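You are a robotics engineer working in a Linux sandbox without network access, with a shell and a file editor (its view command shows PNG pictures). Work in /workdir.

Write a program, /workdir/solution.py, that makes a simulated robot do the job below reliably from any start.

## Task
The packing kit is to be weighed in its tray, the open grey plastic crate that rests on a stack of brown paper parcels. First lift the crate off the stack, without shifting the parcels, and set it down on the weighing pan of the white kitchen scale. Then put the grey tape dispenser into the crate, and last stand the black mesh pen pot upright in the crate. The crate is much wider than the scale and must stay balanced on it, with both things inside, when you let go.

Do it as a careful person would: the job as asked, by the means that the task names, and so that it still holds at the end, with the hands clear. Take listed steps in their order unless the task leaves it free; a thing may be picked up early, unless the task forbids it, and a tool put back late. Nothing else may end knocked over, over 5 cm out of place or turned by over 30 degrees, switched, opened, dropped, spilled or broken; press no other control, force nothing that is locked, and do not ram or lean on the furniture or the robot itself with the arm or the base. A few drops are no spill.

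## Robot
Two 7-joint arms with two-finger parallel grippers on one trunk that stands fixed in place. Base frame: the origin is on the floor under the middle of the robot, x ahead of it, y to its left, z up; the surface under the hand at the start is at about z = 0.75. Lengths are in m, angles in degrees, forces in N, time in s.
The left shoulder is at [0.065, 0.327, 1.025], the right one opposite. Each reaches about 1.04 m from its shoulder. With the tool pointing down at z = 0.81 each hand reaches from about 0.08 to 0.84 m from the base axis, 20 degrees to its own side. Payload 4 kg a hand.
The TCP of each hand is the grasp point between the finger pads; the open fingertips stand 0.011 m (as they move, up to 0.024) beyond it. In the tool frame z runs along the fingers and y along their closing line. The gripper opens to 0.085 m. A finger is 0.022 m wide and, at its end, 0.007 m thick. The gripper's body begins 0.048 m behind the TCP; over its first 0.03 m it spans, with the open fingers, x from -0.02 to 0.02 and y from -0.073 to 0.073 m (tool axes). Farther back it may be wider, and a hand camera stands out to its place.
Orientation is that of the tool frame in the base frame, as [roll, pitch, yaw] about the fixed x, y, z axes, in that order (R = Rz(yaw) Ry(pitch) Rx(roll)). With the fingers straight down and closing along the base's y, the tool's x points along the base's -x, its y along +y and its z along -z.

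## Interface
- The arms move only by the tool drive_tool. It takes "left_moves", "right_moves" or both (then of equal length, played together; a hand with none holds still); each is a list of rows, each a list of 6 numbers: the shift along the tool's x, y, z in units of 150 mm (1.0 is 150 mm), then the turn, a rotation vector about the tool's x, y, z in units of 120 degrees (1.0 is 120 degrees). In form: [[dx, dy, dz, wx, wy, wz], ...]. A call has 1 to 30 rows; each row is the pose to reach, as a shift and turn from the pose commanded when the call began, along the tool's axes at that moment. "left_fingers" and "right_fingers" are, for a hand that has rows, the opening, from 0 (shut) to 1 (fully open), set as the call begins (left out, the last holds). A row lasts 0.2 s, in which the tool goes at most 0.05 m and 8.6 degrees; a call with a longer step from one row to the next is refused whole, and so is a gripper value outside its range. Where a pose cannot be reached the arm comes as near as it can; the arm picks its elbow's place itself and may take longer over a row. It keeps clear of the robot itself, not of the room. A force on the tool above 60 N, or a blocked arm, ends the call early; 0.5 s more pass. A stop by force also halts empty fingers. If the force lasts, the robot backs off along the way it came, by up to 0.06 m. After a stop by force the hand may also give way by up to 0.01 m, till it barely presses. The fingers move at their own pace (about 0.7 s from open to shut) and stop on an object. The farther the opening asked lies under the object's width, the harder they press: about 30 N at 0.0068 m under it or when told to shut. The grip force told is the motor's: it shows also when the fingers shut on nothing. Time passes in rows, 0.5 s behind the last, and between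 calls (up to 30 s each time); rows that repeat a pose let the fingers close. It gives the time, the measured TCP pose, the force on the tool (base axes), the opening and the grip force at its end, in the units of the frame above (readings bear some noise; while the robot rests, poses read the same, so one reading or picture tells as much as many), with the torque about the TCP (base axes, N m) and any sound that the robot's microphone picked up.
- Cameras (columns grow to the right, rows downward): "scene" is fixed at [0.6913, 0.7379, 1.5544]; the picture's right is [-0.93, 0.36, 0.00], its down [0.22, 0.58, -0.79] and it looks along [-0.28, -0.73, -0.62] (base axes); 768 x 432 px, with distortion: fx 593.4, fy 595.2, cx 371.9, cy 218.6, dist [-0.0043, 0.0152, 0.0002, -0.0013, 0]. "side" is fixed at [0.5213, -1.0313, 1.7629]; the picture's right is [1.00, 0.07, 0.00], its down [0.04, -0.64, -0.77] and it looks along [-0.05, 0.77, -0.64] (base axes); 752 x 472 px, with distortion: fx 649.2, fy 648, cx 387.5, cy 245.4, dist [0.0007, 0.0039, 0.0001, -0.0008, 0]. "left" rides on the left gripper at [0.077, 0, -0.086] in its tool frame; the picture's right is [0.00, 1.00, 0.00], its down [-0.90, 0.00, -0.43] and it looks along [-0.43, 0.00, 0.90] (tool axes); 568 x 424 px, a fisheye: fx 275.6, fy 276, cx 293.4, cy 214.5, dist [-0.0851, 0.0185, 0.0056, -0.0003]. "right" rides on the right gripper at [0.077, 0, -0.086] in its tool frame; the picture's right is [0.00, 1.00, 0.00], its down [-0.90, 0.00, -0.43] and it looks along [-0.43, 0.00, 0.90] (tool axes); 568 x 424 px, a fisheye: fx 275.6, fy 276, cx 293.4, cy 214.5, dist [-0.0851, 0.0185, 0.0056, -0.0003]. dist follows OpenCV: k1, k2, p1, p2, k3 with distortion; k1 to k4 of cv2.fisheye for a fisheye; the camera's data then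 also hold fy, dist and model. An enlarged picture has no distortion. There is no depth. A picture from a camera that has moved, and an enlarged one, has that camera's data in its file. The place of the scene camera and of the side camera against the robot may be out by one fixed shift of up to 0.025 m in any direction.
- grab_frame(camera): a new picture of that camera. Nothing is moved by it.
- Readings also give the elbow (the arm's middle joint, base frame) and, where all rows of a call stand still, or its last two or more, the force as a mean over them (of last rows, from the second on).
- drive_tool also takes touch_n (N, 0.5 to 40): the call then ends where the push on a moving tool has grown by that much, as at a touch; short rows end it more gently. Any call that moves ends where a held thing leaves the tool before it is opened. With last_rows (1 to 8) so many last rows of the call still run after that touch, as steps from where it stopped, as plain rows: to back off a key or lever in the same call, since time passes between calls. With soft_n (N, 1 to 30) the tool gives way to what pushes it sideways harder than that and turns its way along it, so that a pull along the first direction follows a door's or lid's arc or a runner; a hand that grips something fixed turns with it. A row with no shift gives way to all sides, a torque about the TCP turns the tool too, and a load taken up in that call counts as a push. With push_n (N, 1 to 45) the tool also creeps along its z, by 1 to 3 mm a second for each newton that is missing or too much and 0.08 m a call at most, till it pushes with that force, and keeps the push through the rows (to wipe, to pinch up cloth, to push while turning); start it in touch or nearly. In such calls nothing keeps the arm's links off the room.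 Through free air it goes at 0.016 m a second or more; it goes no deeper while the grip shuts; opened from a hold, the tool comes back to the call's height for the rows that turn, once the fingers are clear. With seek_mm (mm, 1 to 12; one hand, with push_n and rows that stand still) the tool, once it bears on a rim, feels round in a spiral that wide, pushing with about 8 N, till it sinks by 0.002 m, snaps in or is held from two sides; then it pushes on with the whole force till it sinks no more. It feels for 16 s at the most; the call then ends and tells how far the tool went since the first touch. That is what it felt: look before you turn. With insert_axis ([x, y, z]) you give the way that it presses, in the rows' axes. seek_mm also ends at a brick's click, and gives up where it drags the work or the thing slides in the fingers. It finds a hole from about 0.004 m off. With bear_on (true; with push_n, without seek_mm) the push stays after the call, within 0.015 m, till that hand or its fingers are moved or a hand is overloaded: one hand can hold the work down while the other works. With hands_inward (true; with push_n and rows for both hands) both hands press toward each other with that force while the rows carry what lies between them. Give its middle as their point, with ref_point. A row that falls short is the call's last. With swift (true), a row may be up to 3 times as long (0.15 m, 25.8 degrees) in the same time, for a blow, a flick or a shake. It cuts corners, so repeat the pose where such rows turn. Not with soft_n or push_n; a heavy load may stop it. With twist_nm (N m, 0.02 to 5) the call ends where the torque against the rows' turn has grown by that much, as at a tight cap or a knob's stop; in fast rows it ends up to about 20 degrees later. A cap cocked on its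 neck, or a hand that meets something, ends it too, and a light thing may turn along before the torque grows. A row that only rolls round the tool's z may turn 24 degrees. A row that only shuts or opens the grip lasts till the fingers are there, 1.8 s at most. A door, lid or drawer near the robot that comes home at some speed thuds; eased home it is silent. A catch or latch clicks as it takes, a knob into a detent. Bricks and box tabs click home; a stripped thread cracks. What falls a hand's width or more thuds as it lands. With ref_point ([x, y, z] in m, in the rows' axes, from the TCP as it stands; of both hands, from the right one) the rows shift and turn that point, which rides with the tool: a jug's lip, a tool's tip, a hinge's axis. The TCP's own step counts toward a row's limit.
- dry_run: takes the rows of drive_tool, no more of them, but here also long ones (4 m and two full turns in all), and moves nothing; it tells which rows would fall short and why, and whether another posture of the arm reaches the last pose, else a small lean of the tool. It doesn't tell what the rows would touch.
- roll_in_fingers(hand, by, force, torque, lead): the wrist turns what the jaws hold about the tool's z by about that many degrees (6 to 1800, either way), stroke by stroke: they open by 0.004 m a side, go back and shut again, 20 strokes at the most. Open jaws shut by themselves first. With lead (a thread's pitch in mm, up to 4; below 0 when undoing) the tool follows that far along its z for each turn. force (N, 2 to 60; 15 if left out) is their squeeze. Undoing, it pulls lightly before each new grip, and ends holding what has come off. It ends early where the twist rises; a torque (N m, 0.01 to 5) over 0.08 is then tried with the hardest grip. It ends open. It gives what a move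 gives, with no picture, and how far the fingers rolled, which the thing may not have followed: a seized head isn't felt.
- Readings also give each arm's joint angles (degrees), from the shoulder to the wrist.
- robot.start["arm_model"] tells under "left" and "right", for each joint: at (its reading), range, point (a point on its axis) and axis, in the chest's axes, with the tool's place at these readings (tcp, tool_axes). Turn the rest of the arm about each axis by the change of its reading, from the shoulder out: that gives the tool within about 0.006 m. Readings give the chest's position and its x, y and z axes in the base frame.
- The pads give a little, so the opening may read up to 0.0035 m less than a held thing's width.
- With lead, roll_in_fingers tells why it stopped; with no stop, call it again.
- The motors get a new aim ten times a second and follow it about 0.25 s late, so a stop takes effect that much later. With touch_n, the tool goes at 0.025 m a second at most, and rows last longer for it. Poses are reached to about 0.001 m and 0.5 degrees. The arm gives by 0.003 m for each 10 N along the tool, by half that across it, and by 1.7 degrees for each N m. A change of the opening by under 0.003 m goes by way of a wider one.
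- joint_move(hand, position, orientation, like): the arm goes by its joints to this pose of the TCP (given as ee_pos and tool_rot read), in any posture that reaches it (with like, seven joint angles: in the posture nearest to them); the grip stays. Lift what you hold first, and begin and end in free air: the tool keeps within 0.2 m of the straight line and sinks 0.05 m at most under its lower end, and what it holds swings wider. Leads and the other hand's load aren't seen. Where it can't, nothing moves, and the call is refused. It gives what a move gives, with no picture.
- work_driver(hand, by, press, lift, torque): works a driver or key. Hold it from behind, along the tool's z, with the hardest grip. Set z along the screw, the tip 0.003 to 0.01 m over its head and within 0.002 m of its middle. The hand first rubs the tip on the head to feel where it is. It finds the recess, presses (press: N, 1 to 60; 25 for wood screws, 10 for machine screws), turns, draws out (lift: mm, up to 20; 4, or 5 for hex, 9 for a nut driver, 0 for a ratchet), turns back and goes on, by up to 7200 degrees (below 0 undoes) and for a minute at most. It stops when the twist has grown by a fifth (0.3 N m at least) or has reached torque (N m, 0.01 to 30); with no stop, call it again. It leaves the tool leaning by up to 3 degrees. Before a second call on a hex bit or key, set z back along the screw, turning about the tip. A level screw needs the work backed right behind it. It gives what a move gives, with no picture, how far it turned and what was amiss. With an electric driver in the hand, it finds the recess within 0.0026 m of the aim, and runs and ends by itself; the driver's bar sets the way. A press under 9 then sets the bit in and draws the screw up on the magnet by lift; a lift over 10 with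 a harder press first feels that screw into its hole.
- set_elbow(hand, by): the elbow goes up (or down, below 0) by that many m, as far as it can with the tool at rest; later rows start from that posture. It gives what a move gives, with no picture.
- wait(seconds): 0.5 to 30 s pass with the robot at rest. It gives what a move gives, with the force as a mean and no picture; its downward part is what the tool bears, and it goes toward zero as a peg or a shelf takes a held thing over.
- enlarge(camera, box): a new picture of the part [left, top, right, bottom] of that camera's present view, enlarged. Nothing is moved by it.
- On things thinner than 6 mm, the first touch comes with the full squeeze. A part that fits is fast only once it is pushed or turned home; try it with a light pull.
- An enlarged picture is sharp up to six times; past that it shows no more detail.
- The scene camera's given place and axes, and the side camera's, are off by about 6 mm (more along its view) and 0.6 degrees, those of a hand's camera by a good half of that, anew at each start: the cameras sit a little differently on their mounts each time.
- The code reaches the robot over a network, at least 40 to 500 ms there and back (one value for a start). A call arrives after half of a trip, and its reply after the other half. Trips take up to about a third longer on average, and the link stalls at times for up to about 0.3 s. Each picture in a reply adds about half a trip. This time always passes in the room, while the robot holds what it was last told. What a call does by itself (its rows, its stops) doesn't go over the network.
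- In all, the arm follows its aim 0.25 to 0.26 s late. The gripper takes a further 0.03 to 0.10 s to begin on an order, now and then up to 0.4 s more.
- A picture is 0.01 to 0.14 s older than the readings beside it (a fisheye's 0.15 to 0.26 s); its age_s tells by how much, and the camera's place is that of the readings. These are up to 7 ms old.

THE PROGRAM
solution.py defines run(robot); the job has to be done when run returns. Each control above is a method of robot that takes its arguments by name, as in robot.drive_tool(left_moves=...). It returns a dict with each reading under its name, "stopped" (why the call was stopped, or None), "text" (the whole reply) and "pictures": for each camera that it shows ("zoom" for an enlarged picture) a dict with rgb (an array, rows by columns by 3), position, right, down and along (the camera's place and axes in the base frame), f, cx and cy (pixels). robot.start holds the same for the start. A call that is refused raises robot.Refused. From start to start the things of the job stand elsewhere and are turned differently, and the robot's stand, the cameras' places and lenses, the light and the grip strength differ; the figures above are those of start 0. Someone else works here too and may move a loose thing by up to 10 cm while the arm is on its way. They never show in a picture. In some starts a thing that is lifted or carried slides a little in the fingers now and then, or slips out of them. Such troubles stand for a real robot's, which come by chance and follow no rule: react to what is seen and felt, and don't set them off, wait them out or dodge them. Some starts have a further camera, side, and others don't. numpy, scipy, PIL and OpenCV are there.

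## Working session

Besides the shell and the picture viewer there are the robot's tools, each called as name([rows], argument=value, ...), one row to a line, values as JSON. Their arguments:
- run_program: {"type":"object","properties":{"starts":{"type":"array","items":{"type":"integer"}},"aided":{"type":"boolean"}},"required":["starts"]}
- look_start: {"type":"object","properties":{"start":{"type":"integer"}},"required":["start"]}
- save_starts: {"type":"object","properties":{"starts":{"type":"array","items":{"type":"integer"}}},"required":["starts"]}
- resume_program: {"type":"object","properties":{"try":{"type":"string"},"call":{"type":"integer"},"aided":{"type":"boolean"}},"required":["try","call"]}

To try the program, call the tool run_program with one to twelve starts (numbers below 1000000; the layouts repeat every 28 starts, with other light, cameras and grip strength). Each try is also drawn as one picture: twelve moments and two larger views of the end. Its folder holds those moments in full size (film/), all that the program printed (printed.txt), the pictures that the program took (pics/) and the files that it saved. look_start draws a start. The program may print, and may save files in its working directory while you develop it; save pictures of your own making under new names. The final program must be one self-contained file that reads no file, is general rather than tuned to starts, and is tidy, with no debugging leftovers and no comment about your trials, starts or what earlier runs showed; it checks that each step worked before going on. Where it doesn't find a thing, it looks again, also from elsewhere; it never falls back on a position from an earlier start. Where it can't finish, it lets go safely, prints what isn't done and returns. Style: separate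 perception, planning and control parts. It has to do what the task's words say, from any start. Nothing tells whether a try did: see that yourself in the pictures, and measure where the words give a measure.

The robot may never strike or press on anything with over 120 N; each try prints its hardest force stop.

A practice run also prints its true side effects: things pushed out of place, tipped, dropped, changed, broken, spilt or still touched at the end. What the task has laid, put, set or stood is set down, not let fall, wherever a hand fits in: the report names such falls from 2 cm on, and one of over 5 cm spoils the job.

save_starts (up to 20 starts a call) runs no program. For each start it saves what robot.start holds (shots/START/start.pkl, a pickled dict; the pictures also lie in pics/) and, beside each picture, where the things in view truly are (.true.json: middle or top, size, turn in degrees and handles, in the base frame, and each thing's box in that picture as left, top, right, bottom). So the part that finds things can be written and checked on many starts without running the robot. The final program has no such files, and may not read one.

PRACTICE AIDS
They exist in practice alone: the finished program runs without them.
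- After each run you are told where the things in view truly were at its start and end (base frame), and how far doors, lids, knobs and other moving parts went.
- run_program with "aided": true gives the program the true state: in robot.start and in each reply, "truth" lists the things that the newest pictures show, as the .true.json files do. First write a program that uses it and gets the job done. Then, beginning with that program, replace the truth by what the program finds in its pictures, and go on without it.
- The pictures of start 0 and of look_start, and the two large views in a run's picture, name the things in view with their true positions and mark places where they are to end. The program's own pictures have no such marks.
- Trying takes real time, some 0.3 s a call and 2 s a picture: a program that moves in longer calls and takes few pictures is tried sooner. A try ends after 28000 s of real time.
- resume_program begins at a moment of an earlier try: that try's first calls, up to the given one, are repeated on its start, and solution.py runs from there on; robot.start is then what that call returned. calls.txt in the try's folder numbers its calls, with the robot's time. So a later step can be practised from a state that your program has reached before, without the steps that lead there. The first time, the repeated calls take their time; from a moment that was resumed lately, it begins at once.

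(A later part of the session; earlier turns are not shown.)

```bash
cd /workdir/dev; cat p3_planning.py
```

```text
# ======================================================================================
# Planning: goals, grasps, spots, lookouts and routes
# ======================================================================================

DOWN = turn(Y, 180)                                         # the tool pointing down, closing along y
BACK_OFF = pose((0.0, 0.0, -0.075))                         # from a grasp to where the hand waits and looks
WALL_BACK_OFF = pose((0.0, 0.0, -0.05))                     # the same for the crate's walls

# Steps from row to row (m).
FREE, LADEN, CAREFUL, GUARDED, CREEPING = 0.035, 0.025, 0.012, 0.005, 0.002
AMPLE_GAP = 0.025


def clearance(frames, balls, solids):
    """For each frame, the least gap between the balls that ride on it and the solids."""
    points = place(frames, balls[:, :3])
    return np.min([(solid.gap(points) - balls[:, 3]).min(axis=-1) for solid in solids], axis=0)


def keeps_off(leg, end, balls, solids):
    """Whether the hand and its load each stay clear of every solid on a leg, or as clear as at that leg's end."""
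    parts = [part for part in (balls[balls[:, 3] > 0.0], balls[balls[:, 3] == 0.0]) if len(part)]
    return all(clearance(leg, part, [solid]).min() >= min(clearance(end, part, [solid]), 0.008) - 0.002
               for part in parts for solid in [*solids, TABLE])


def crowding(gaps, least, ample):
    """A cost that is nothing for an ample gap and endless for one below the least."""
    return np.where(gaps < least, np.inf, 4.0 * (np.maximum(ample - gaps, 0.0) / (ample - least)) ** 2)


def button_gap(scale, crates):
    """How far the scale's button stays outside the crate's underside."""
    inner = np.einsum("...i,...ij->...j", place(scale, BUTTON_MIDDLE) - crates[..., :3, 3], crates[..., :3, :2])
    return (np.abs(inner) - CRATE_SIZE[:2] / 2).max(axis=-1) - BUTTON_RADIUS


def crate_is_on_pan(things):
    crate, scale = things["crate"], things["scale"]
    offset = np.abs(local(scale, crate[:3, 3]) - PAN_MIDDLE)
    return bool(tilt_of(crate) < LEVEL_WITHIN and offset[2] < 0.008 and np.all(offset[:2] < PAN_SIZE / 2 - 0.005)
                and button_gap(scale, crate) > -BUTTON_RADIUS)


def is_in_crate(things, kind):
    outline = local(things["crate"], place(things[kind], OUTLINES[kind][:, :3]))
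    return bool(np.all(np.abs(outline[:, :2]) < CRATE_SIZE[:2] / 2) and abs(outline[:, 2].min() - CRATE_FLOOR) < 0.012
                and (kind != "pot" or tilt_of(things[kind]) < 10.0))


def plan_berth(things):
    """The crate's pose nearest the pan's middle that leaves the button and the parcels untouched."""
    scale = things["scale"]
    ticks = np.arange(-0.06, 0.061, 0.002)
    offsets = np.array([(x, y, 0.0) for x in ticks for y in ticks if np.hypot(x, y) < 0.065])
    yaws = np.arange(-25.0, 25.1)
    square_on = 180.0 * round(yaw_of(things["crate"]) / 180.0)
    berths = arrayed([turn(Z, square_on + yaw) for yaw in yaws], place(scale, PAN_MIDDLE + offsets))
    costs = (np.linalg.norm(offsets, axis=1) + 0.00005 * np.abs(yaws)[:, None]).ravel()
    order = np.argsort(costs)
    order = order[button_gap(scale, berths[order]) >= 0.006]
    fixtures = obstacles(things, without=("crate", "scale", *LOOSE))
    for batch in np.array_split(order, len(order) // 500 + 1):
        free = batch[clearance(berths[batch], OUTLINES["crate"], fixtures) >= 0.009]
        if len(free):
            return berths[free[0]]
    raise Setback("there is no room for the crate on the scale")


def rim_grasp(azimuth, radius, height, lean):
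    """The tool pinching a rim, leaning along it; at a steep lean, only with the ends of its fingers."""
    crossing = pose((-0.009 * np.sin(np.radians(lean)), radius, height))
    return turn(Z, azimuth) @ crossing @ turn(Y, -lean) @ DOWN @ pose((0.004 if abs(lean) <= 45 else -0.011) * Z)


def girth_grasps():
    """The tool with the lying pot's whole width between its fingers, and the palm clear of it."""
    grasps = np.array([pose(height * Z) @ turn(Z, azimuth) @ turn(Y, 90 + lean) @ pose(-0.005 * Z)
                       for azimuth in range(-36, 37, 12) for height in (0.015, 0.03, 0.05, 0.07, 0.085)
                       for lean in range(-45, 61, 15)])
    return grasps[clearance(grasps, hand_balls(FULL_OPENING), solids_of("pot", np.eye(4))) > 0.002]


def both_ways(grasps):
    return np.array([grasp @ turn(Z, roll) for grasp in grasps for roll in (0, 180)])


@dataclass
class Hold:
    """A way of holding a thing."""
    kind: str
    grasps: np.ndarray      # tool poses in the thing's frame
    opening: float          # of the fingers on the way in
    widths: tuple           # the openings that show a proper hold
    touch: float            # N that tell a hand that the thing meets its support
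    leeway: float           # how much higher than planned that may happen
    back_off: np.ndarray    # from the grasp to where the hand waits and looks


BY_THE_WALLS = Hold("crate", both_ways([rim_grasp(azimuth, (CRATE_SIZE[1] - CRATE_WALL) / 2, CRATE_SIZE[2], lean)
                                        for azimuth in (0, 180) for lean in range(-30, 31, 10)]),
                    opening=0.034, widths=(0.005, 0.022), touch=4.0, leeway=0.008, back_off=WALL_BACK_OFF)
BY_THE_BODY = Hold("dispenser", both_ways([pose((0.0, 0.0, 0.031)) @ DOWN]
                                          + [pose((0.005, 0.0, 0.036)) @ turn(X, roll) @ DOWN for roll in (-90, 90)]),
                   opening=FULL_OPENING, widths=(0.045, 0.078), touch=4.0, leeway=0.025, back_off=BACK_OFF)
# If the dispenser slides down between the fingers, they may catch its roll; it then hangs this much lower.
BY_THE_ROLL, ROLL_SLIDE = replace(BY_THE_BODY, widths=(0.012, 0.026)), 0.044
BY_THE_RIM = Hold("pot", both_ways([rim_grasp(azimuth, POT_RADIUS - 0.002, POT_HEIGHT, lean)
                                    for lean in range(-60, 61, 15)
                                    for azimuth in range(0, 360, 30 if abs(lean) < 45 else 15)]),
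                  opening=0.040, widths=(0.002, 0.020), touch=2.5, leeway=0.025, back_off=BACK_OFF)
BY_THE_GIRTH = Hold("pot", both_ways(girth_grasps()),
                    opening=FULL_OPENING, widths=(0.068, 0.083), touch=2.5, leeway=0.025, back_off=BACK_OFF)


class Arm:
    """What one arm can reach, and the ways that its hand can take."""

    def __init__(self, hand, start):
        model = start["arm_model"][hand]
        joints = np.array(model["point"])
        self.hand, self.side = hand, 1 if hand == "left" else -1
        self.shoulder = joints[1] + start["chest position"]
        self.wrist_back = np.linalg.norm(model["tcp"] - joints[5])
        self.upper_arm, self.forearm = np.linalg.norm(joints[[3, 5]] - joints[[1, 3]], axis=1)
        self.span = self.upper_arm + self.forearm - 0.02
        self.rest = level_pose(0.36, self.side * 0.60, 1.13, self.side * 45) @ DOWN

    def _wrists(self, tools):
        return tools[..., :3, 3] - self.wrist_back * tools[..., :3, 2] - self.shoulder

    def _angles(self, tools):
        """The tool's lean (a rotation vector), its heading, and the wrist's twist that this takes."""
        pointing, wrists = tools[..., :3, 2], self._wrists(tools)
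        lean = unit(np.cross(-Z, pointing)) * np.degrees(np.arccos(np.clip(-pointing[..., 2:], -1.0, 1.0)))
        forward = Rotation.from_rotvec(-lean, degrees=True).apply(-tools[..., :3, 0])
        azimuth = np.degrees(np.arctan2(wrists[..., 1], wrists[..., 0]))
        twist = (self.side * (np.degrees(np.arctan2(forward[..., 1], forward[..., 0])) - azimuth) + 60.0) % 360.0 - 60.0
        return lean, azimuth + self.side * twist, twist

    def heading(self, tools):
        return self._angles(tools)[1]

    def usual_joints(self, tool):
        """Joint angles from which the arm is free to move on: with the elbow up and a little outward."""
        _, heading, twist = self._angles(tool)
        return np.array([twist - self.side * heading - 30.0, 20.0, -30.0, 80.0, 10.0, 90.0,
                         np.clip(175.0 - twist, -150.0, 150.0)])

    def _bend(self, tools):
        """The angle between the tool and the forearm, with the elbow at its highest."""
        wrists = self._wrists(tools)
        reach, outward = np.linalg.norm(wrists, axis=-1, keepdims=True), unit(wrists)
        along = np.clip((self.forearm ** 2 + reach ** 2 - self.upper_arm ** 2) / (2 * self.forearm * reach), -1.0, 1.0)
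        forearms = along * outward - np.sqrt(1.0 - along ** 2) * unit(Z - outward[..., 2:] * outward)
        return np.degrees(np.arccos(np.clip(np.sum(forearms * tools[..., :3, 2], axis=-1), -1.0, 1.0)))

    def strain(self, tools):
        """A cost that grows toward the arm's limits and is endless beyond them."""
        lean, _, twist = self._angles(tools)
        lean, reach = np.linalg.norm(lean, axis=-1), np.linalg.norm(self._wrists(tools), axis=-1)
        return (crowding(self.span - reach, 0.0, 0.06) + crowding(reach, 0.26, 0.34) + (lean / 35.0) ** 2
                + crowding(np.minimum(twist + 45.0, 290.0 - twist), 0.0, 60.0) + np.where(lean > 65.0, np.inf, 0.0)
                + crowding(110.0 - self._bend(tools), 0.0, 12.0))

    def line(self, start, goal, step):
        """The poses, row by row, from one tool pose to another, turning the way that the wrist can."""
        leans, headings, _ = self._angles(np.array([start, goal]))
        turning = np.linalg.norm(leans[1] - leans[0]) + abs(headings[1] - headings[0])
        count = int(np.ceil(max(distance(start, goal) / step, turning / min(7.0, 250.0 * step + 1.0), 1.0)))
        shares = np.arange(1, count + 1)[:, None] / count
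        path = np.tile(np.eye(4), (count, 1, 1))
        path[:, :3, 3] = start[:3, 3] + shares * (goal[:3, 3] - start[:3, 3])
        swing = Rotation.from_rotvec(leans[0] + shares * (leans[1] - leans[0]), degrees=True)
        spin = Rotation.from_rotvec((headings[0] + shares * (headings[1] - headings[0])) * Z, degrees=True)
        path[:, :3, :3] = (swing * spin).as_matrix() @ DOWN[:3, :3]
        return path

    def _raised(self, tool, height, back):
        """The tool at a height at least, drawn toward the shoulder as far as asked or needed."""
        tool = shifted(tool, max(height - tool[2, 3], 0.0) * Z)
        wrist = self._wrists(tool)
        room = np.sqrt(max((self.span - 0.002) ** 2 - wrist[2] ** 2, 0.0))
        return shifted(tool, -max(np.linalg.norm(wrist[:2]) - room, back) * unit(wrist * (1, 1, 0)))

    def route(self, start, goal, balls, solids, step, clutter=CLUTTER, snug=AMPLE_GAP, bows=(0.0,)):
        """The lowest and straightest free way up, across and down for the balls that ride on the tool, or None.

        The way across may curve aside by one of the bows. It keeps an ample gap; next to a start that is
        closer to something, down to a snug one.
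        """
        def is_free(tools):
            wanted = 0.7 * first_gap + 0.3 * np.linalg.norm(tools[:, :2, 3] - start[:2, 3], axis=1)
            return (clearance(tools, balls, [TABLE, clutter]).min() >= AMPLE_GAP
                    and np.all(clearance(tools, balls, solids) >= np.clip(wanted, snug, AMPLE_GAP)))

        @lru_cache(None)
        def turning_point(end, height, back):
            foot = (start, goal)[end]
            tool = self._raised(foot, height, back)
            free = is_free(tool[None]) and keeps_off(self.line(foot, tool, CAREFUL), foot, balls, solids)
            return tool if free else None

        first_gap = clearance(start, balls, solids)
        heights, backs = np.arange(min(start[2, 3], goal[2, 3]), 1.3, 0.015), (0.0, 0.06, 0.15)
        ways = sorted(product(heights, bows, backs, backs), key=lambda way: np.abs(way) @ (1.0, 0.5, 0.5, 0.5))
        for height, bow, *back in ways:
            over_start, over_goal = (turning_point(end, height, back[end]) for end in (0, 1))
            if over_start is None or over_goal is None:
                continue
            across = self.line(over_start, over_goal, step)
            aside = bow * unit(np.cross(Z, (over_goal - over_start)[:3, 3]))
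            across[:, :3, 3] += np.outer(np.sin(np.linspace(0.0, np.pi, len(across) + 1)[1:]), aside)
            if not is_free(across) or np.isinf(self.strain(across)).any():
                continue
            up, down = self.line(start, over_start, 0.6 * step), self.line(over_goal, goal, CAREFUL)
            return np.concatenate([up, [over_start], across, [over_goal], down])
        return None

    def lookouts(self, tool, target, solids, screens, eyes_used):
        """Tool poses from which the camera sees round a point, the best first and none like an earlier one."""
        sideways = unit(np.cross(target - self.shoulder, Z))
        sights = [far * unit((aside, 0.0, 1.0)) for far in (0.30, 0.36, 0.42) for aside in (-0.22, -0.7)]
        tools = np.array([pose(target) @ turn(sideways, lean) @ turn(Z, heading) @ DOWN @ pose(-CAMERA_PLACE - sight)
                          for lean, heading, sight in product((0, 15, 30), range(0, 360, 30), sights)])
        tools = tools[np.isfinite(self.strain(tools))]
        eyes = place(tools, CAMERA_PLACE[None])[:, 0]
        points = patch_around(target)
        hidden = [np.any([screen.hides(points, eye) for screen in [*screens, TABLE]], axis=0).mean() for eye in eyes]
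        gaps = clearance(tools, hand_balls(FULL_OPENING), [*solids, CLUTTER])
        # With the upper arm upright, the first and the third joint wind up against each other.
        off_upright = np.linalg.norm(self._wrists(tools) - self.upper_arm * Z, axis=1) - self.forearm
        costs = (self.strain(tools) + crowding(gaps, 0.03, 0.06) + crowding(off_upright, 0.0, 0.06)
                 + 6.0 * np.array(hidden) + np.linalg.norm(tools[:, :3, 3] - tool[:3, 3], axis=1) / 0.3
                 + np.abs(self.heading(tools) - self.heading(tool)) / 150.0 + 6.0 * (1.0 - unit(eyes - target)[:, 2]))
        for eye in eyes_used:
            costs += 6.0 * np.exp(-(np.linalg.norm(eyes - eye, axis=1) / 0.08) ** 2)
        return tools[ranked(costs)]

    def grasp_costs(self, tools, opening, solids):
        """What speaks against having the hand at each of these poses, and backing off from it."""
        costs = np.maximum(self.strain(tools), self.strain(shifted(tools, 0.15 * Z)).clip(max=6.0))
        costs[np.isinf(self.strain(tools @ BACK_OFF))] = np.inf
        usable, balls = np.isfinite(costs), hand_balls(opening)
        if usable.any():
            gaps = np.min([clearance(tools[usable] @ part_way(np.eye(4), BACK_OFF, share), balls, solids)
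                           for share in np.linspace(0.0, 1.0, 4)], axis=0)
            costs[usable] += crowding(gaps, 0.005, 0.03)
            costs[usable] += crowding(clearance(tools[usable], balls, [TABLE]), 0.003, 0.004)
        return costs


def ranked(costs):
    """The indices of the finite costs, the least first."""
    order = np.argsort(costs)
    return order[np.isfinite(costs[order])]


def arrayed(attitudes, points):
    """Every attitude at every point."""
    frames = np.repeat(np.asarray(attitudes), len(points), axis=0)
    frames[:, :3, 3] += np.tile(points, (len(attitudes), 1))
    return frames


def wall_grasps(arm, crate, berth):
    """The grasps on the crate's wall at this arm's side that serve for the whole way, the best first."""
    grasps = BY_THE_WALLS.grasps
    grasps = grasps[arm.side * ((crate @ grasps)[:, 1, 3] - crate[1, 3]) > 0]
    stations = (crate @ grasps @ WALL_BACK_OFF, lifted(berth) @ grasps)
    costs = sum(arm.strain(tools) + np.abs(arm.heading(tools)) / 20.0 for tools in stations)
    return grasps[ranked(costs)]


def part_way(start, goal, share):
    turning = Rotation.from_matrix(goal[:3, :3] @ start[:3, :3].T).as_rotvec()
    return nudged(start, share * np.concatenate([goal[:3, 3] - start[:3, 3], turning]))


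def thing_line(start, goal, step):
    """A carried thing's poses, row by row, from one pose to another."""
    count = int((distance(start, goal) + 0.0035 * angle_between(start, goal)) / step) + 1
    return np.array([part_way(start, goal, row / count) for row in range(1, count + 1)])


def lifted(crate):
    """The crate level, clear of the parcels and no lower than any part of its underside is now."""
    highest = crate[2, 3] + np.abs(crate[2, :2]) @ CRATE_SIZE[:2] / 2
    return level_pose(*crate[:2, 3], max(highest, TABLE_Z + STACK_SIZE[2] + 0.03), yaw_of(crate))


def footprint(berth):
    """The room that the crate takes up in its berth, down to the table."""
    return block(berth, CRATE_SIZE + 0.1 * Z, -0.05 * Z)


def pick_options(arms, things, hold):
    """Each (cost, arm, grasp) by which a loose thing can be taken where it is, the best first."""
    solids, options = obstacles(things, without=(hold.kind,)), []
    for arm in arms:
        costs = arm.grasp_costs(things[hold.kind] @ hold.grasps, hold.opening, solids)
        options += [(costs[index], arm, hold.grasps[index]) for index in ranked(costs)]
    return sorted(options, key=lambda option: option[0])


def is_in_the_way(arms, things, kind, berth):
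    """Whether a loose thing lies in the crate's berth, or so near that it couldn't be taken from there."""
    def trouble(crate):
        return min((cost for hold, _ in ways_to_move(things, kind)
                    for cost, _, _ in pick_options(arms, {**things, "crate": crate}, hold)), default=np.inf)

    if is_in_crate(things, kind):
        return False
    return (clearance(things[kind], OUTLINES[kind], [footprint(berth)]) < 0.02
            or trouble(berth) > max(trouble(things["crate"]) + 1.0, 5.0))


def ways_to_move(things, kind):
    """Each hold for a loose thing, with the posture in which to set it down. A lying pot is stood up if it can be."""
    upright, nearest = np.eye(4), max(postures(kind), key=lambda posture: posture[2, :3] @ things[kind][2, :3])
    if kind == "pot" and is_lying(nearest):
        return [(BY_THE_RIM, upright), (BY_THE_GIRTH, upright), (BY_THE_GIRTH, nearest), (BY_THE_RIM, nearest)]
    return [(BY_THE_RIM if kind == "pot" else BY_THE_BODY, nearest)]


def setting_attitudes(kind, posture):
    return [turn(Z, yaw) @ posture for yaw in range(0, 360, 15 if kind == "dispenser" else 30)]


def best_spots(frames, costs):
    order = ranked(costs)[:900]
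    return frames[order], costs[order]


def spots_in_crate(things, kind, posture):
    """Places on the crate's floor with their costs: best over the pan, each thing toward its own end."""
    crate = things["crate"]
    wanted = place(things["scale"], PAN_MIDDLE) + {"dispenser": -0.04, "pot": 0.06}[kind] * Y
    floor = list(product(np.arange(-0.105, 0.11, 0.015), np.arange(-0.135, 0.14, 0.015), [CRATE_FLOOR]))
    frames = arrayed(setting_attitudes(kind, posture), place(crate, floor))
    around = solids_of("crate", crate)[1:] + obstacles(things, without=(kind, "crate", "scale"))
    return best_spots(frames, np.linalg.norm((middles_of(kind, frames) - wanted)[:, :2], axis=1) / 0.03
                      + crowding(clearance(frames, OUTLINES[kind], around), 0.012, 0.03))


def spots_on_table(things, kind, posture, berth, bare, within):
    """Places on the bare table near a thing and out of the crate's way, with their costs."""
    here, points = middles_of(kind, things[kind]), bare.points(0.05)
    frames = arrayed(setting_attitudes(kind, posture), points[np.linalg.norm((points - here)[:, :2], axis=1) < within])
    room = bare.room_at(place(frames, OUTLINES[kind][:, :3])).min(axis=1)
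    frames, room = frames[room > 0.012], room[room > 0.012]
    gaps = clearance(frames, OUTLINES[kind], [*obstacles(things, without=(kind,)), footprint(berth)])
    return frames, crowding(room, 0.012, 0.03) + crowding(gaps, 0.035, 0.06)


def spots_on_parcels(things, kind, posture):
    """Places round the middle of the stack's top, with their costs, which are endless while something is there."""
    top = list(product((-0.04, 0.0, 0.04), (-0.09, -0.03, 0.03), [STACK_SIZE[2]]))
    frames = arrayed(setting_attitudes(kind, posture), place(things["stack"], top))
    return frames, crowding(clearance(frames, OUTLINES[kind], obstacles(things, without=(kind, "stack"))), 0.02, 0.03)


def spots_aside(arms, things, kind, posture, berth, bare, within):
    """Places where a thing can wait for its turn or for a new grasp, with their costs."""
    def trouble(hold, lean):
        leans = np.degrees(np.arccos(np.clip(-(posture @ hold.grasps)[:, 2, 2], -1.0, 1.0)))
        return np.min([arm.grasp_costs(frames @ grasp, hold.opening, around)
                       for arm in arms for grasp in hold.grasps[np.abs(leans - lean) < 1.0]], axis=0)

    frames, costs = map(np.concatenate, zip(spots_on_table(things, kind, posture, berth, bare, within),
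                                            spots_on_parcels(things, kind, posture)))
    costs += np.linalg.norm(middles_of(kind, frames) - middles_of(kind, things[kind]), axis=1) / 0.1
    if kind == "pot" and is_lying(posture):
        # Best where its rim can be pinched next; else where it can be turned round from above.
        around = [*obstacles(things, without=(kind,)), footprint(berth)]
        costs += np.minimum(trouble(BY_THE_RIM, 45.0), 15.0 + trouble(BY_THE_GIRTH, 0.0))
    return best_spots(frames, costs)


@dataclass
class Transfer:
    """A way for one hand to move a loose thing."""
    arm: Arm
    hold: Hold
    grasp: np.ndarray    # the tool in the thing's frame
    spot: np.ndarray     # where the thing is to rest
    cost: float


def laden_way(arm, hold, grasp, start, spot, solids, clutter):
    """The tool's way with a loose thing to just over a spot, or over the rim if that is in the crate; or None."""
    balls = np.vstack([hand_balls(hold.opening), np.pad(local(grasp, OUTLINES[hold.kind][:, :3]), ((0, 0), (0, 1)))])
    into_crate = 0.01 < place(spot, OUTLINES[hold.kind][:, :3])[:, 2].min() - TABLE_Z < 0.06
    height, bows = (0.125, (0.0,)) if into_crate else (0.03, (0.0, -0.035, 0.035))
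    # Where there is no way straight up, the hand first backs out as it came in.
    for backed_out in (start, start @ hold.back_off):
        first = arm.line(start, backed_out, CAREFUL)
        if keeps_off(first, start, balls, solids):
            way = arm.route(backed_out, shifted(spot, height * Z) @ grasp, balls, solids, LADEN, clutter, 0.006, bows)
            if way is not None:
                return np.concatenate([first, way])
    return None


def plan_transfers(arms, tools, scene, hold, spots, tried, kept_free=()):
    """Ways to take a loose thing to one of the spots: the best first, low ones and untried ones by choice."""
    (frames, spot_costs), frame = spots, scene.things[hold.kind]
    solids, plans = scene.solids(without=(hold.kind,)), []
    for pick_cost, arm, grasp in pick_options(arms, scene.things, hold)[:30] if len(frames) else []:
        taking, setting = arm.heading(frame @ grasp), arm.heading(frames @ grasp)
        costs = (pick_cost + spot_costs + arm.grasp_costs(frames @ grasp, hold.opening, [*solids, *kept_free])
                 + np.abs(setting - taking) / 120.0 + abs(taking - arm.heading(tools[arm.hand])) / 240.0
                 + 2.0 * sum(angle_between(frame @ grasp, tool) < 25.0 for tool in tried))
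        # Of each turning, only the best spot counts.
        order = ranked(costs)
        order = order[np.sort(np.unique(np.round(setting[order]), return_index=True)[1])]
        plans += [Transfer(arm, hold, grasp, frames[index], costs[index]) for index in order[:6]]
    plans = sorted(plans, key=lambda plan: plan.cost)[:14]
    for plan in plans:
        way = laden_way(plan.arm, hold, plan.grasp, frame @ plan.grasp, plan.spot, solids, scene.clutter)
        plan.cost += np.inf if way is None else (way @ np.linalg.inv(plan.grasp))[:, 2, 3].max() / 0.03
    return [plans[index] for index in ranked(np.array([plan.cost for plan in plans]))]


def patch_around(point):
    """Points on a level square round one that is to be looked at."""
    ticks = np.linspace(-0.08, 0.08, 5)
    return point + np.array([(x, y, 0.0) for x in ticks for y in ticks])


def times_visited(point, visited):
    return sum(np.linalg.norm(point[:2] - earlier[:2]) < 0.05 for earlier in visited)


def next_place_to_search(views, solids, near, visited=()):
    """The place on the table that the views have shown least, the nearer to a point the better."""
    def promise(point):
        patch = patch_around(point)
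        unseen = np.all([solid.gap(patch) > 0.03 for solid in [*solids, TABLE]], axis=0).astype(float)
        for view in views:
            unseen[view.sees(patch, solids) & (np.linalg.norm(patch - view.eye, axis=1) < 0.5)] *= 0.2
        return unseen.mean() * 0.3 ** times_visited(point, visited) / (0.3 + np.linalg.norm(point[:2] - near[:2]))

    return max((np.array([x, y, TABLE_Z + 0.05]) for x in (0.35, 0.55, 0.75) for y in np.arange(-0.6, 0.61, 0.15)),
               key=promise)
```

```bash
cd /workdir/dev; cat p4_control.py
```

```text
# ======================================================================================
# Control: the arms and the fingers, moving the empty hands, and carrying
# ======================================================================================

class Slip(Setback):
    """A held thing has left the fingers."""


class Stuck(Setback):
    """An arm finds no way from where it is."""


class FellShort(Setback):
    """An arm came to one of its limits on the way."""


class Blocked(Setback):
    """A held thing found no rest at its goal: something may have been moved there."""


class Body:
    """Drives the two hands along paths of tool poses and keeps their latest readings."""

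    ROWS_A_CALL = 28
    SETTLING_ROWS = 2

    def __init__(self, robot):
        self.robot = robot
        self.readings = robot.start

    def tool(self, hand):
        rotation = Rotation.from_euler("xyz", self.readings[f"{hand}_tool_rot"], degrees=True)
        return pose(self.readings[f"{hand}_ee_pos"], rotation.as_matrix())

    def opening(self, hand):
        return self.readings[f"{hand}_width"]

    def joints(self, hand):
        return np.array(self.readings[f"{hand}_joint angles"])

    def _rows(self, hand, path):
        relative = np.linalg.inv(self.tool(hand)) @ np.asarray(path)
        turns = Rotation.from_matrix(relative[:, :3, :3]).as_rotvec(degrees=True)
        for index in range(1, len(turns)):
            if np.linalg.norm(turns[index] - turns[index - 1]) > 180.0:
                turns[index] -= 360.0 * unit(turns[index])
        return np.hstack([relative[:, :3, 3] / 0.15, turns / 120.0]).tolist()

    def _act(self, control, **arguments):
        """Makes one call and tells whether it ended at the touch that was asked for."""
        try:
            self.readings = control(**arguments)
        except self.robot.Refused as refusal:
            raise Setback(f"a move was refused: {refusal}") from refusal
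        stopped = self.readings["stopped"]
        if stopped and "left the tool" in stopped:
            raise Slip("the held thing slipped out of the fingers")
        if stopped and "as much as was asked" not in stopped:
            raise Setback(f"a move was stopped: {stopped}")
        return bool(stopped)

    def follow(self, paths, touch=None):
        """Plays the hands' paths together. With touch (N), tells whether a touch ended them early."""
        count = max(len(path) for path in paths.values())
        guard = {"touch_n": touch} if touch else {}
        for first in range(0, count, self.ROWS_A_CALL):
            last = first + self.ROWS_A_CALL
            steps = np.arange(first, last if last < count else count + self.SETTLING_ROWS)
            parts = {hand: path.take(steps, axis=0, mode="clip") for hand, path in paths.items()}
            moves = {f"{hand}_moves": self._rows(hand, part) for hand, part in parts.items()}
            if self._act(self.robot.drive_tool, **moves, **guard):
                return True
            for hand, part in parts.items():
                if distance(self.tool(hand), part[-1]) > 0.008:
                    raise FellShort(f"the {hand} hand fell short of its path")
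        return False

    def can_follow(self, *stages):
        """Whether the robot says that the hands can follow the paths of one stage after another."""
        picks = {hand: [] for hand in stages[0]}
        for paths in stages:
            count = max(len(path) for path in paths.values())
            steps = np.unique(np.linspace(count - 1, 0, 30 // len(stages)).round().astype(int))
            for hand, path in paths.items():
                picks[hand].extend(path.take(steps, axis=0, mode="clip"))
        try:
            reply = self.robot.dry_run(**{f"{hand}_moves": self._rows(hand, poses) for hand, poses in picks.items()})
        except self.robot.Refused:
            return False
        return "fall short" not in reply["text"]

    def change_posture(self, hand, joints):
        """Takes the arm to the posture nearest these joint angles; the hand ends where it is."""
        self._act(self.robot.joint_move, hand=hand, position=self.readings[f"{hand}_ee_pos"],
                  orientation=self.readings[f"{hand}_tool_rot"], like=joints.tolist())

    def set_fingers(self, hands, opening):
        """Opens the fingers to a width; at zero they shut with their full force."""
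        if opening and all(abs(self.opening(hand) - opening) < 0.003 for hand in hands):
            return
        arguments = {}
        for hand in hands:
            arguments[f"{hand}_moves"] = [[0.0] * 6] * 5
            arguments[f"{hand}_fingers"] = min(opening / FULL_OPENING, 1.0)
        self._act(self.robot.drive_tool, **arguments)

    def weigh(self, hands):
        """The steady load that these hands bear on average; below zero where they press down."""
        self._act(self.robot.wait, seconds=0.5)
        return -np.mean([self.readings[f"{hand}_mean force"][2] for hand in hands])


class Pilot:
    """Moves the empty hands about, clear of the things and of each other."""

    def __init__(self, body, arms, eyes, scene):
        self.body, self.arms, self.eyes, self.scene = body, arms, eyes, scene

    def solids_round(self, hand, without=()):
        return [*self.scene.solids(without), hand_solid(self.body.tool(OTHER[hand]))]

    def way_to(self, hand, goal, opening):
        """A way for the empty hand that meets nothing, or None."""
        return self.arms[hand].route(self.body.tool(hand), goal, hand_balls(opening), self.solids_round(hand), FREE)

    def go_to_first(self, hand, goals):
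        """Takes the hand to the first of the goals that it can get to, or as near to that as it comes."""
        for goal in goals[:12]:
            way = self.way_to(hand, goal, self.body.opening(hand))
            if way is not None and self.body.can_follow({hand: way}):
                with suppress(FellShort):
                    self.body.follow({hand: way})
                return
        raise Stuck(f"the {hand} hand finds no free way")

    def go_straight(self, goals, step, touch=None):
        return self.body.follow({hand: self.arms[hand].line(self.body.tool(hand), goal, step)
                                 for hand, goal in goals.items()}, touch)

    def unwind(self, hand):
        """Gives an arm whose joints have wound up its usual posture back. The hand must be high in free air."""
        usual = self.arms[hand].usual_joints(self.body.tool(hand))
        if np.abs(self.body.joints(hand) - usual)[::2].max() > 70.0:
            with suppress(Setback):
                self.body.change_posture(hand, usual)

    def rest(self, hand):
        """Takes the hand out of the way; or, if the arm is too wound up for that, part of the way."""
        rest, tool = self.arms[hand].rest, self.body.tool(hand)
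        if distance(tool, rest) > 0.02:
            part_ways = [pose(rest[:3, 3] + share * (tool - rest)[:3, 3] * (0.5, 1.0, 0.0), tool[:3, :3])
                         for share in (0.0, 0.5, 1.0)]
            self.go_to_first(hand, [rest, *part_ways])
            self.unwind(hand)

    def look_at(self, point, hand=None, eyes_used=(), turned_by=0.0):
        """Takes a picture round a point with the given hand, or else with the one on its side."""
        if hand is None:
            hand = "left" if point[1] > 0.0 else "right"
            self.rest(OTHER[hand])
        arm, tool = self.arms[hand], self.body.tool(hand)
        lookouts = arm.lookouts(tool, point, self.solids_round(hand), obstacles(self.scene.things), eyes_used)
        self.go_to_first(hand, lookouts[np.abs(arm.heading(lookouts) - arm.heading(tool)) >= turned_by])
        self.body.set_fingers([hand], FULL_OPENING)
        return self.eyes.look(hand)


class Porter:
    """Takes a thing with one hand or both, carries it and sets it down."""

    TRIES_ALLOWED = 4
    ROWS_A_STRETCH = 10     # after which the hold on a loose thing is checked

    def __init__(self, pilot):
        self.pilot, self.body, self.eyes, self.scene = pilot, pilot.body, pilot.eyes, pilot.scene
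        self.hold = None        # on the thing in the fingers
        self.grasps = {}        # for each hand on it, the tool in the thing's frame

    # ---- Taking ----

    def take(self, hold, grasps, ways):
        """Goes along the ways to just over a thing, sees that all is still as planned, and grips it."""
        self.body.set_fingers(list(grasps), hold.opening)
        self.body.follow(ways)
        views = {hand: self.eyes.look(hand) for hand in grasps}
        self.scene.confirm(next(iter(views.values())), hold.kind)
        if hold.kind == "crate":
            self.scene.glance(views["right"], ("scale", *LOOSE))
        self.grip(hold, grasps)

    def grip(self, hold, grasps):
        """Reaches down from just over a thing, looks once more and shuts the fingers."""
        kind, frame, hands = hold.kind, self.scene.things[hold.kind], list(grasps)
        waiting = {hand: frame @ grasp @ hold.back_off for hand, grasp in grasps.items()}
        self.pilot.go_straight(waiting, CAREFUL)
        try:
            if self.pilot.go_straight({hand: frame @ grasp for hand, grasp in grasps.items()}, GUARDED, touch=5.0):
                raise Setback(f"a finger met something on its way to the {kind}")
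            if not (is_lying(frame) or is_still_there(self.eyes.look(hands[0]), kind, self.scene.things)):
                raise Setback(f"the {kind} isn't between the fingers")
            self.body.set_fingers(hands, 0.0)
            if self.holding(hold, hands) != hands:
                raise Setback(f"the fingers got no proper hold on the {kind}")
        except Setback:
            self.body.set_fingers(hands, hold.opening)
            self.pilot.go_straight(waiting, CAREFUL)
            raise
        self.hold = hold
        self.grasps.update({hand: np.linalg.inv(frame) @ self.body.tool(hand) for hand in hands})

    def holding(self, hold, hands):
        """Those of the hands whose fingers are as far apart as they are in this hold."""
        least, most = hold.widths
        return [hand for hand in hands if least <= self.body.opening(hand) <= most]

    def retake_crate(self, hand):
        """Takes hold again with the hand that has lost the crate, while the other one keeps its wall up."""
        print(f"The crate has slipped from the {hand} hand, which takes hold again.")
        things, keeper = self.scene.things, OTHER[hand]
        self.open_and_back_off([hand], self.hold.opening)
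        del self.grasps[hand]
        sighting = best_of([recognise(self.eyes.look(side), "crate", things, things["crate"], CRATE_FALLS_WITHIN,
                                      fallen=True) for side in HANDS])
        if sighting is None:
            raise Slip("it isn't seen how the crate hangs")
        crate = things["crate"] = sighting.frame
        squared = pose(self.body.tool(keeper)[:3, 3], (crate @ self.grasps[keeper])[:3, :3])
        self.pilot.go_straight({keeper: squared}, GUARDED)
        self.grasps[keeper] = np.linalg.inv(crate) @ self.body.tool(keeper)
        self.grip(self.hold, {hand: wall_grasps(self.pilot.arms[hand], crate, crate)[0]})

    def mend_hold(self):
        """Deals with a thing that has slipped but still hangs on, and tells whether there was one."""
        holding = self.holding(self.hold, self.grasps)
        if self.hold is BY_THE_WALLS and len(holding) == 1:
            self.retake_crate(OTHER[holding[0]])
            return True
        if self.hold is BY_THE_BODY and self.holding(BY_THE_ROLL, self.grasps):
            print("The dispenser has slid down in the fingers, which now hold its roll.")
            self.hold = BY_THE_ROLL
            self.grasps = {hand: grasp @ pose(-ROLL_SLIDE * Z) for hand, grasp in self.grasps.items()}
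            return True
        return False

    # ---- Carrying ----

    def held_pose(self):
        hand, grasp = next(iter(self.grasps.items()))
        return self.body.tool(hand) @ np.linalg.inv(grasp)

    def carry(self, frames, touch=None):
        """Takes the held thing through these poses. With touch (N), tells whether a touch ended that early."""
        try:
            touched = self.body.follow({hand: frames @ grasp for hand, grasp in self.grasps.items()}, touch)
        finally:
            self.scene.things[self.hold.kind] = self.held_pose()
        if len(self.holding(self.hold, self.grasps)) < len(self.grasps):
            raise Slip(f"the fingers have lost their hold on the {self.hold.kind}")
        return touched

    def carry_straight(self, goal, step):
        self.carry(thing_line(self.held_pose(), goal, step))

    def bring_thing(self, goal):
        (hand, grasp), = self.grasps.items()
        way = laden_way(self.pilot.arms[hand], self.hold, grasp, self.body.tool(hand), goal,
                        self.pilot.solids_round(hand, without=(self.hold.kind,)), self.scene.clutter)
        if way is None:
            raise Setback(f"there is no free way for the {self.hold.kind}")
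        for stretch in np.array_split(way @ np.linalg.inv(grasp), len(way) // self.ROWS_A_STRETCH + 1):
            sinking = stretch[-1][2, 3] < stretch[:, 2, 3].max() - 0.005
            if self.carry(stretch, 2.0 * self.hold.touch if sinking else None):
                raise Blocked(f"the {self.hold.kind} met something on its way")

    def regard_crate(self):
        """Sees how the crate hangs in the fingers, in which it may have slid, and that the scale is still there."""
        view = self.eyes.look("right")
        sighting = track(view, "crate", self.scene.things, held=True)
        if sighting is not None:
            self.scene.things["crate"] = sighting.frame
            self.grasps = {hand: np.linalg.inv(sighting.frame) @ self.body.tool(hand) for hand in HANDS}
        self.scene.glance(view, ["scale"])

    def bring_crate(self, goal):
        """Lifts the crate clear and carries it over its goal, with a look before each stretch."""
        start = lifted(self.held_pose())
        self.carry_straight(start, GUARDED)
        for share, step in ((0.5, LADEN), (1.0, LADEN), (1.0, CAREFUL)):
            self.regard_crate()
            self.carry_straight(part_way(start, over(goal, start[2, 3]), share), step)

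    # ---- Setting down ----

    def lower(self, goal):
        """Lowers the held thing toward a goal, and tells whether something has taken its weight."""
        for _ in range(4):
            here = self.held_pose()
            close = over(goal, min(here[2, 3], goal[2, 3] + 0.025))
            path = [*thing_line(here, close, GUARDED), *thing_line(close, shifted(goal, -0.015 * Z), CREEPING)]
            if not self.carry(np.array(path), self.hold.touch):
                break
            for _ in range(4):
                load = self.body.weigh(self.grasps)
                if load < 0.5:
                    return True
                self.carry_straight(shifted(self.held_pose(), -(0.0005 + 0.0003 * load) * Z), CREEPING)
        return False

    def set_down(self, goal):
        """Brings the held thing to a goal, and lets go once it rests there."""
        kind = self.hold.kind
        for _ in range(2):
            (self.bring_crate if kind == "crate" else self.bring_thing)(goal)
            above = self.held_pose()
            if self.lower(goal) and self.held_pose()[2, 3] - goal[2, 3] < self.hold.leeway:
                self.let_go(list(self.grasps))
                self.scene.things[kind] = goal
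                self.scene.dropped.discard(kind)
                return
            self.carry_straight(above, CAREFUL)
        raise Blocked(f"the {kind} didn't come to rest where it should")

    def deliver(self, goal, home):
        """Sets the held thing down at its goal; failing that, back at its home."""
        for tries_left in reversed(range(self.TRIES_ALLOWED)):
            try:
                return self.set_down(goal)
            except Setback as setback:
                if self.hold is None:
                    raise
                if tries_left and (self.mend_hold() or isinstance(setback, FellShort)):
                    continue
                if self.holding(self.hold, self.grasps) == list(self.grasps):
                    self.set_down(home)
                raise

    def open_and_back_off(self, hands, opening):
        self.body.set_fingers(hands, opening)
        self.pilot.go_straight({hand: self.body.tool(hand) @ self.hold.back_off for hand in hands}, CAREFUL)

    def let_go(self, hands):
        try:
            self.open_and_back_off(hands, min(max(map(self.body.opening, hands)) + 0.02, FULL_OPENING))
        finally:
            self.hold, self.grasps = None, {}

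    def abandon(self):
        """Leaves the hands empty after a setback. What they still hold is lowered first, till it rests."""
        if self.hold is None:
            return
        kind, hands = self.hold.kind, list(self.grasps)
        self.grasps = {hand: self.grasps[hand] for hand in hands if 0.002 <= self.body.opening(hand) <= 0.083}
        if self.grasps:
            with suppress(Setback):
                self.lower(shifted(self.held_pose(), -0.3 * Z))
        self.scene.dropped.add(kind)
        self.scene.lose(kind)
        self.let_go(hands)
```

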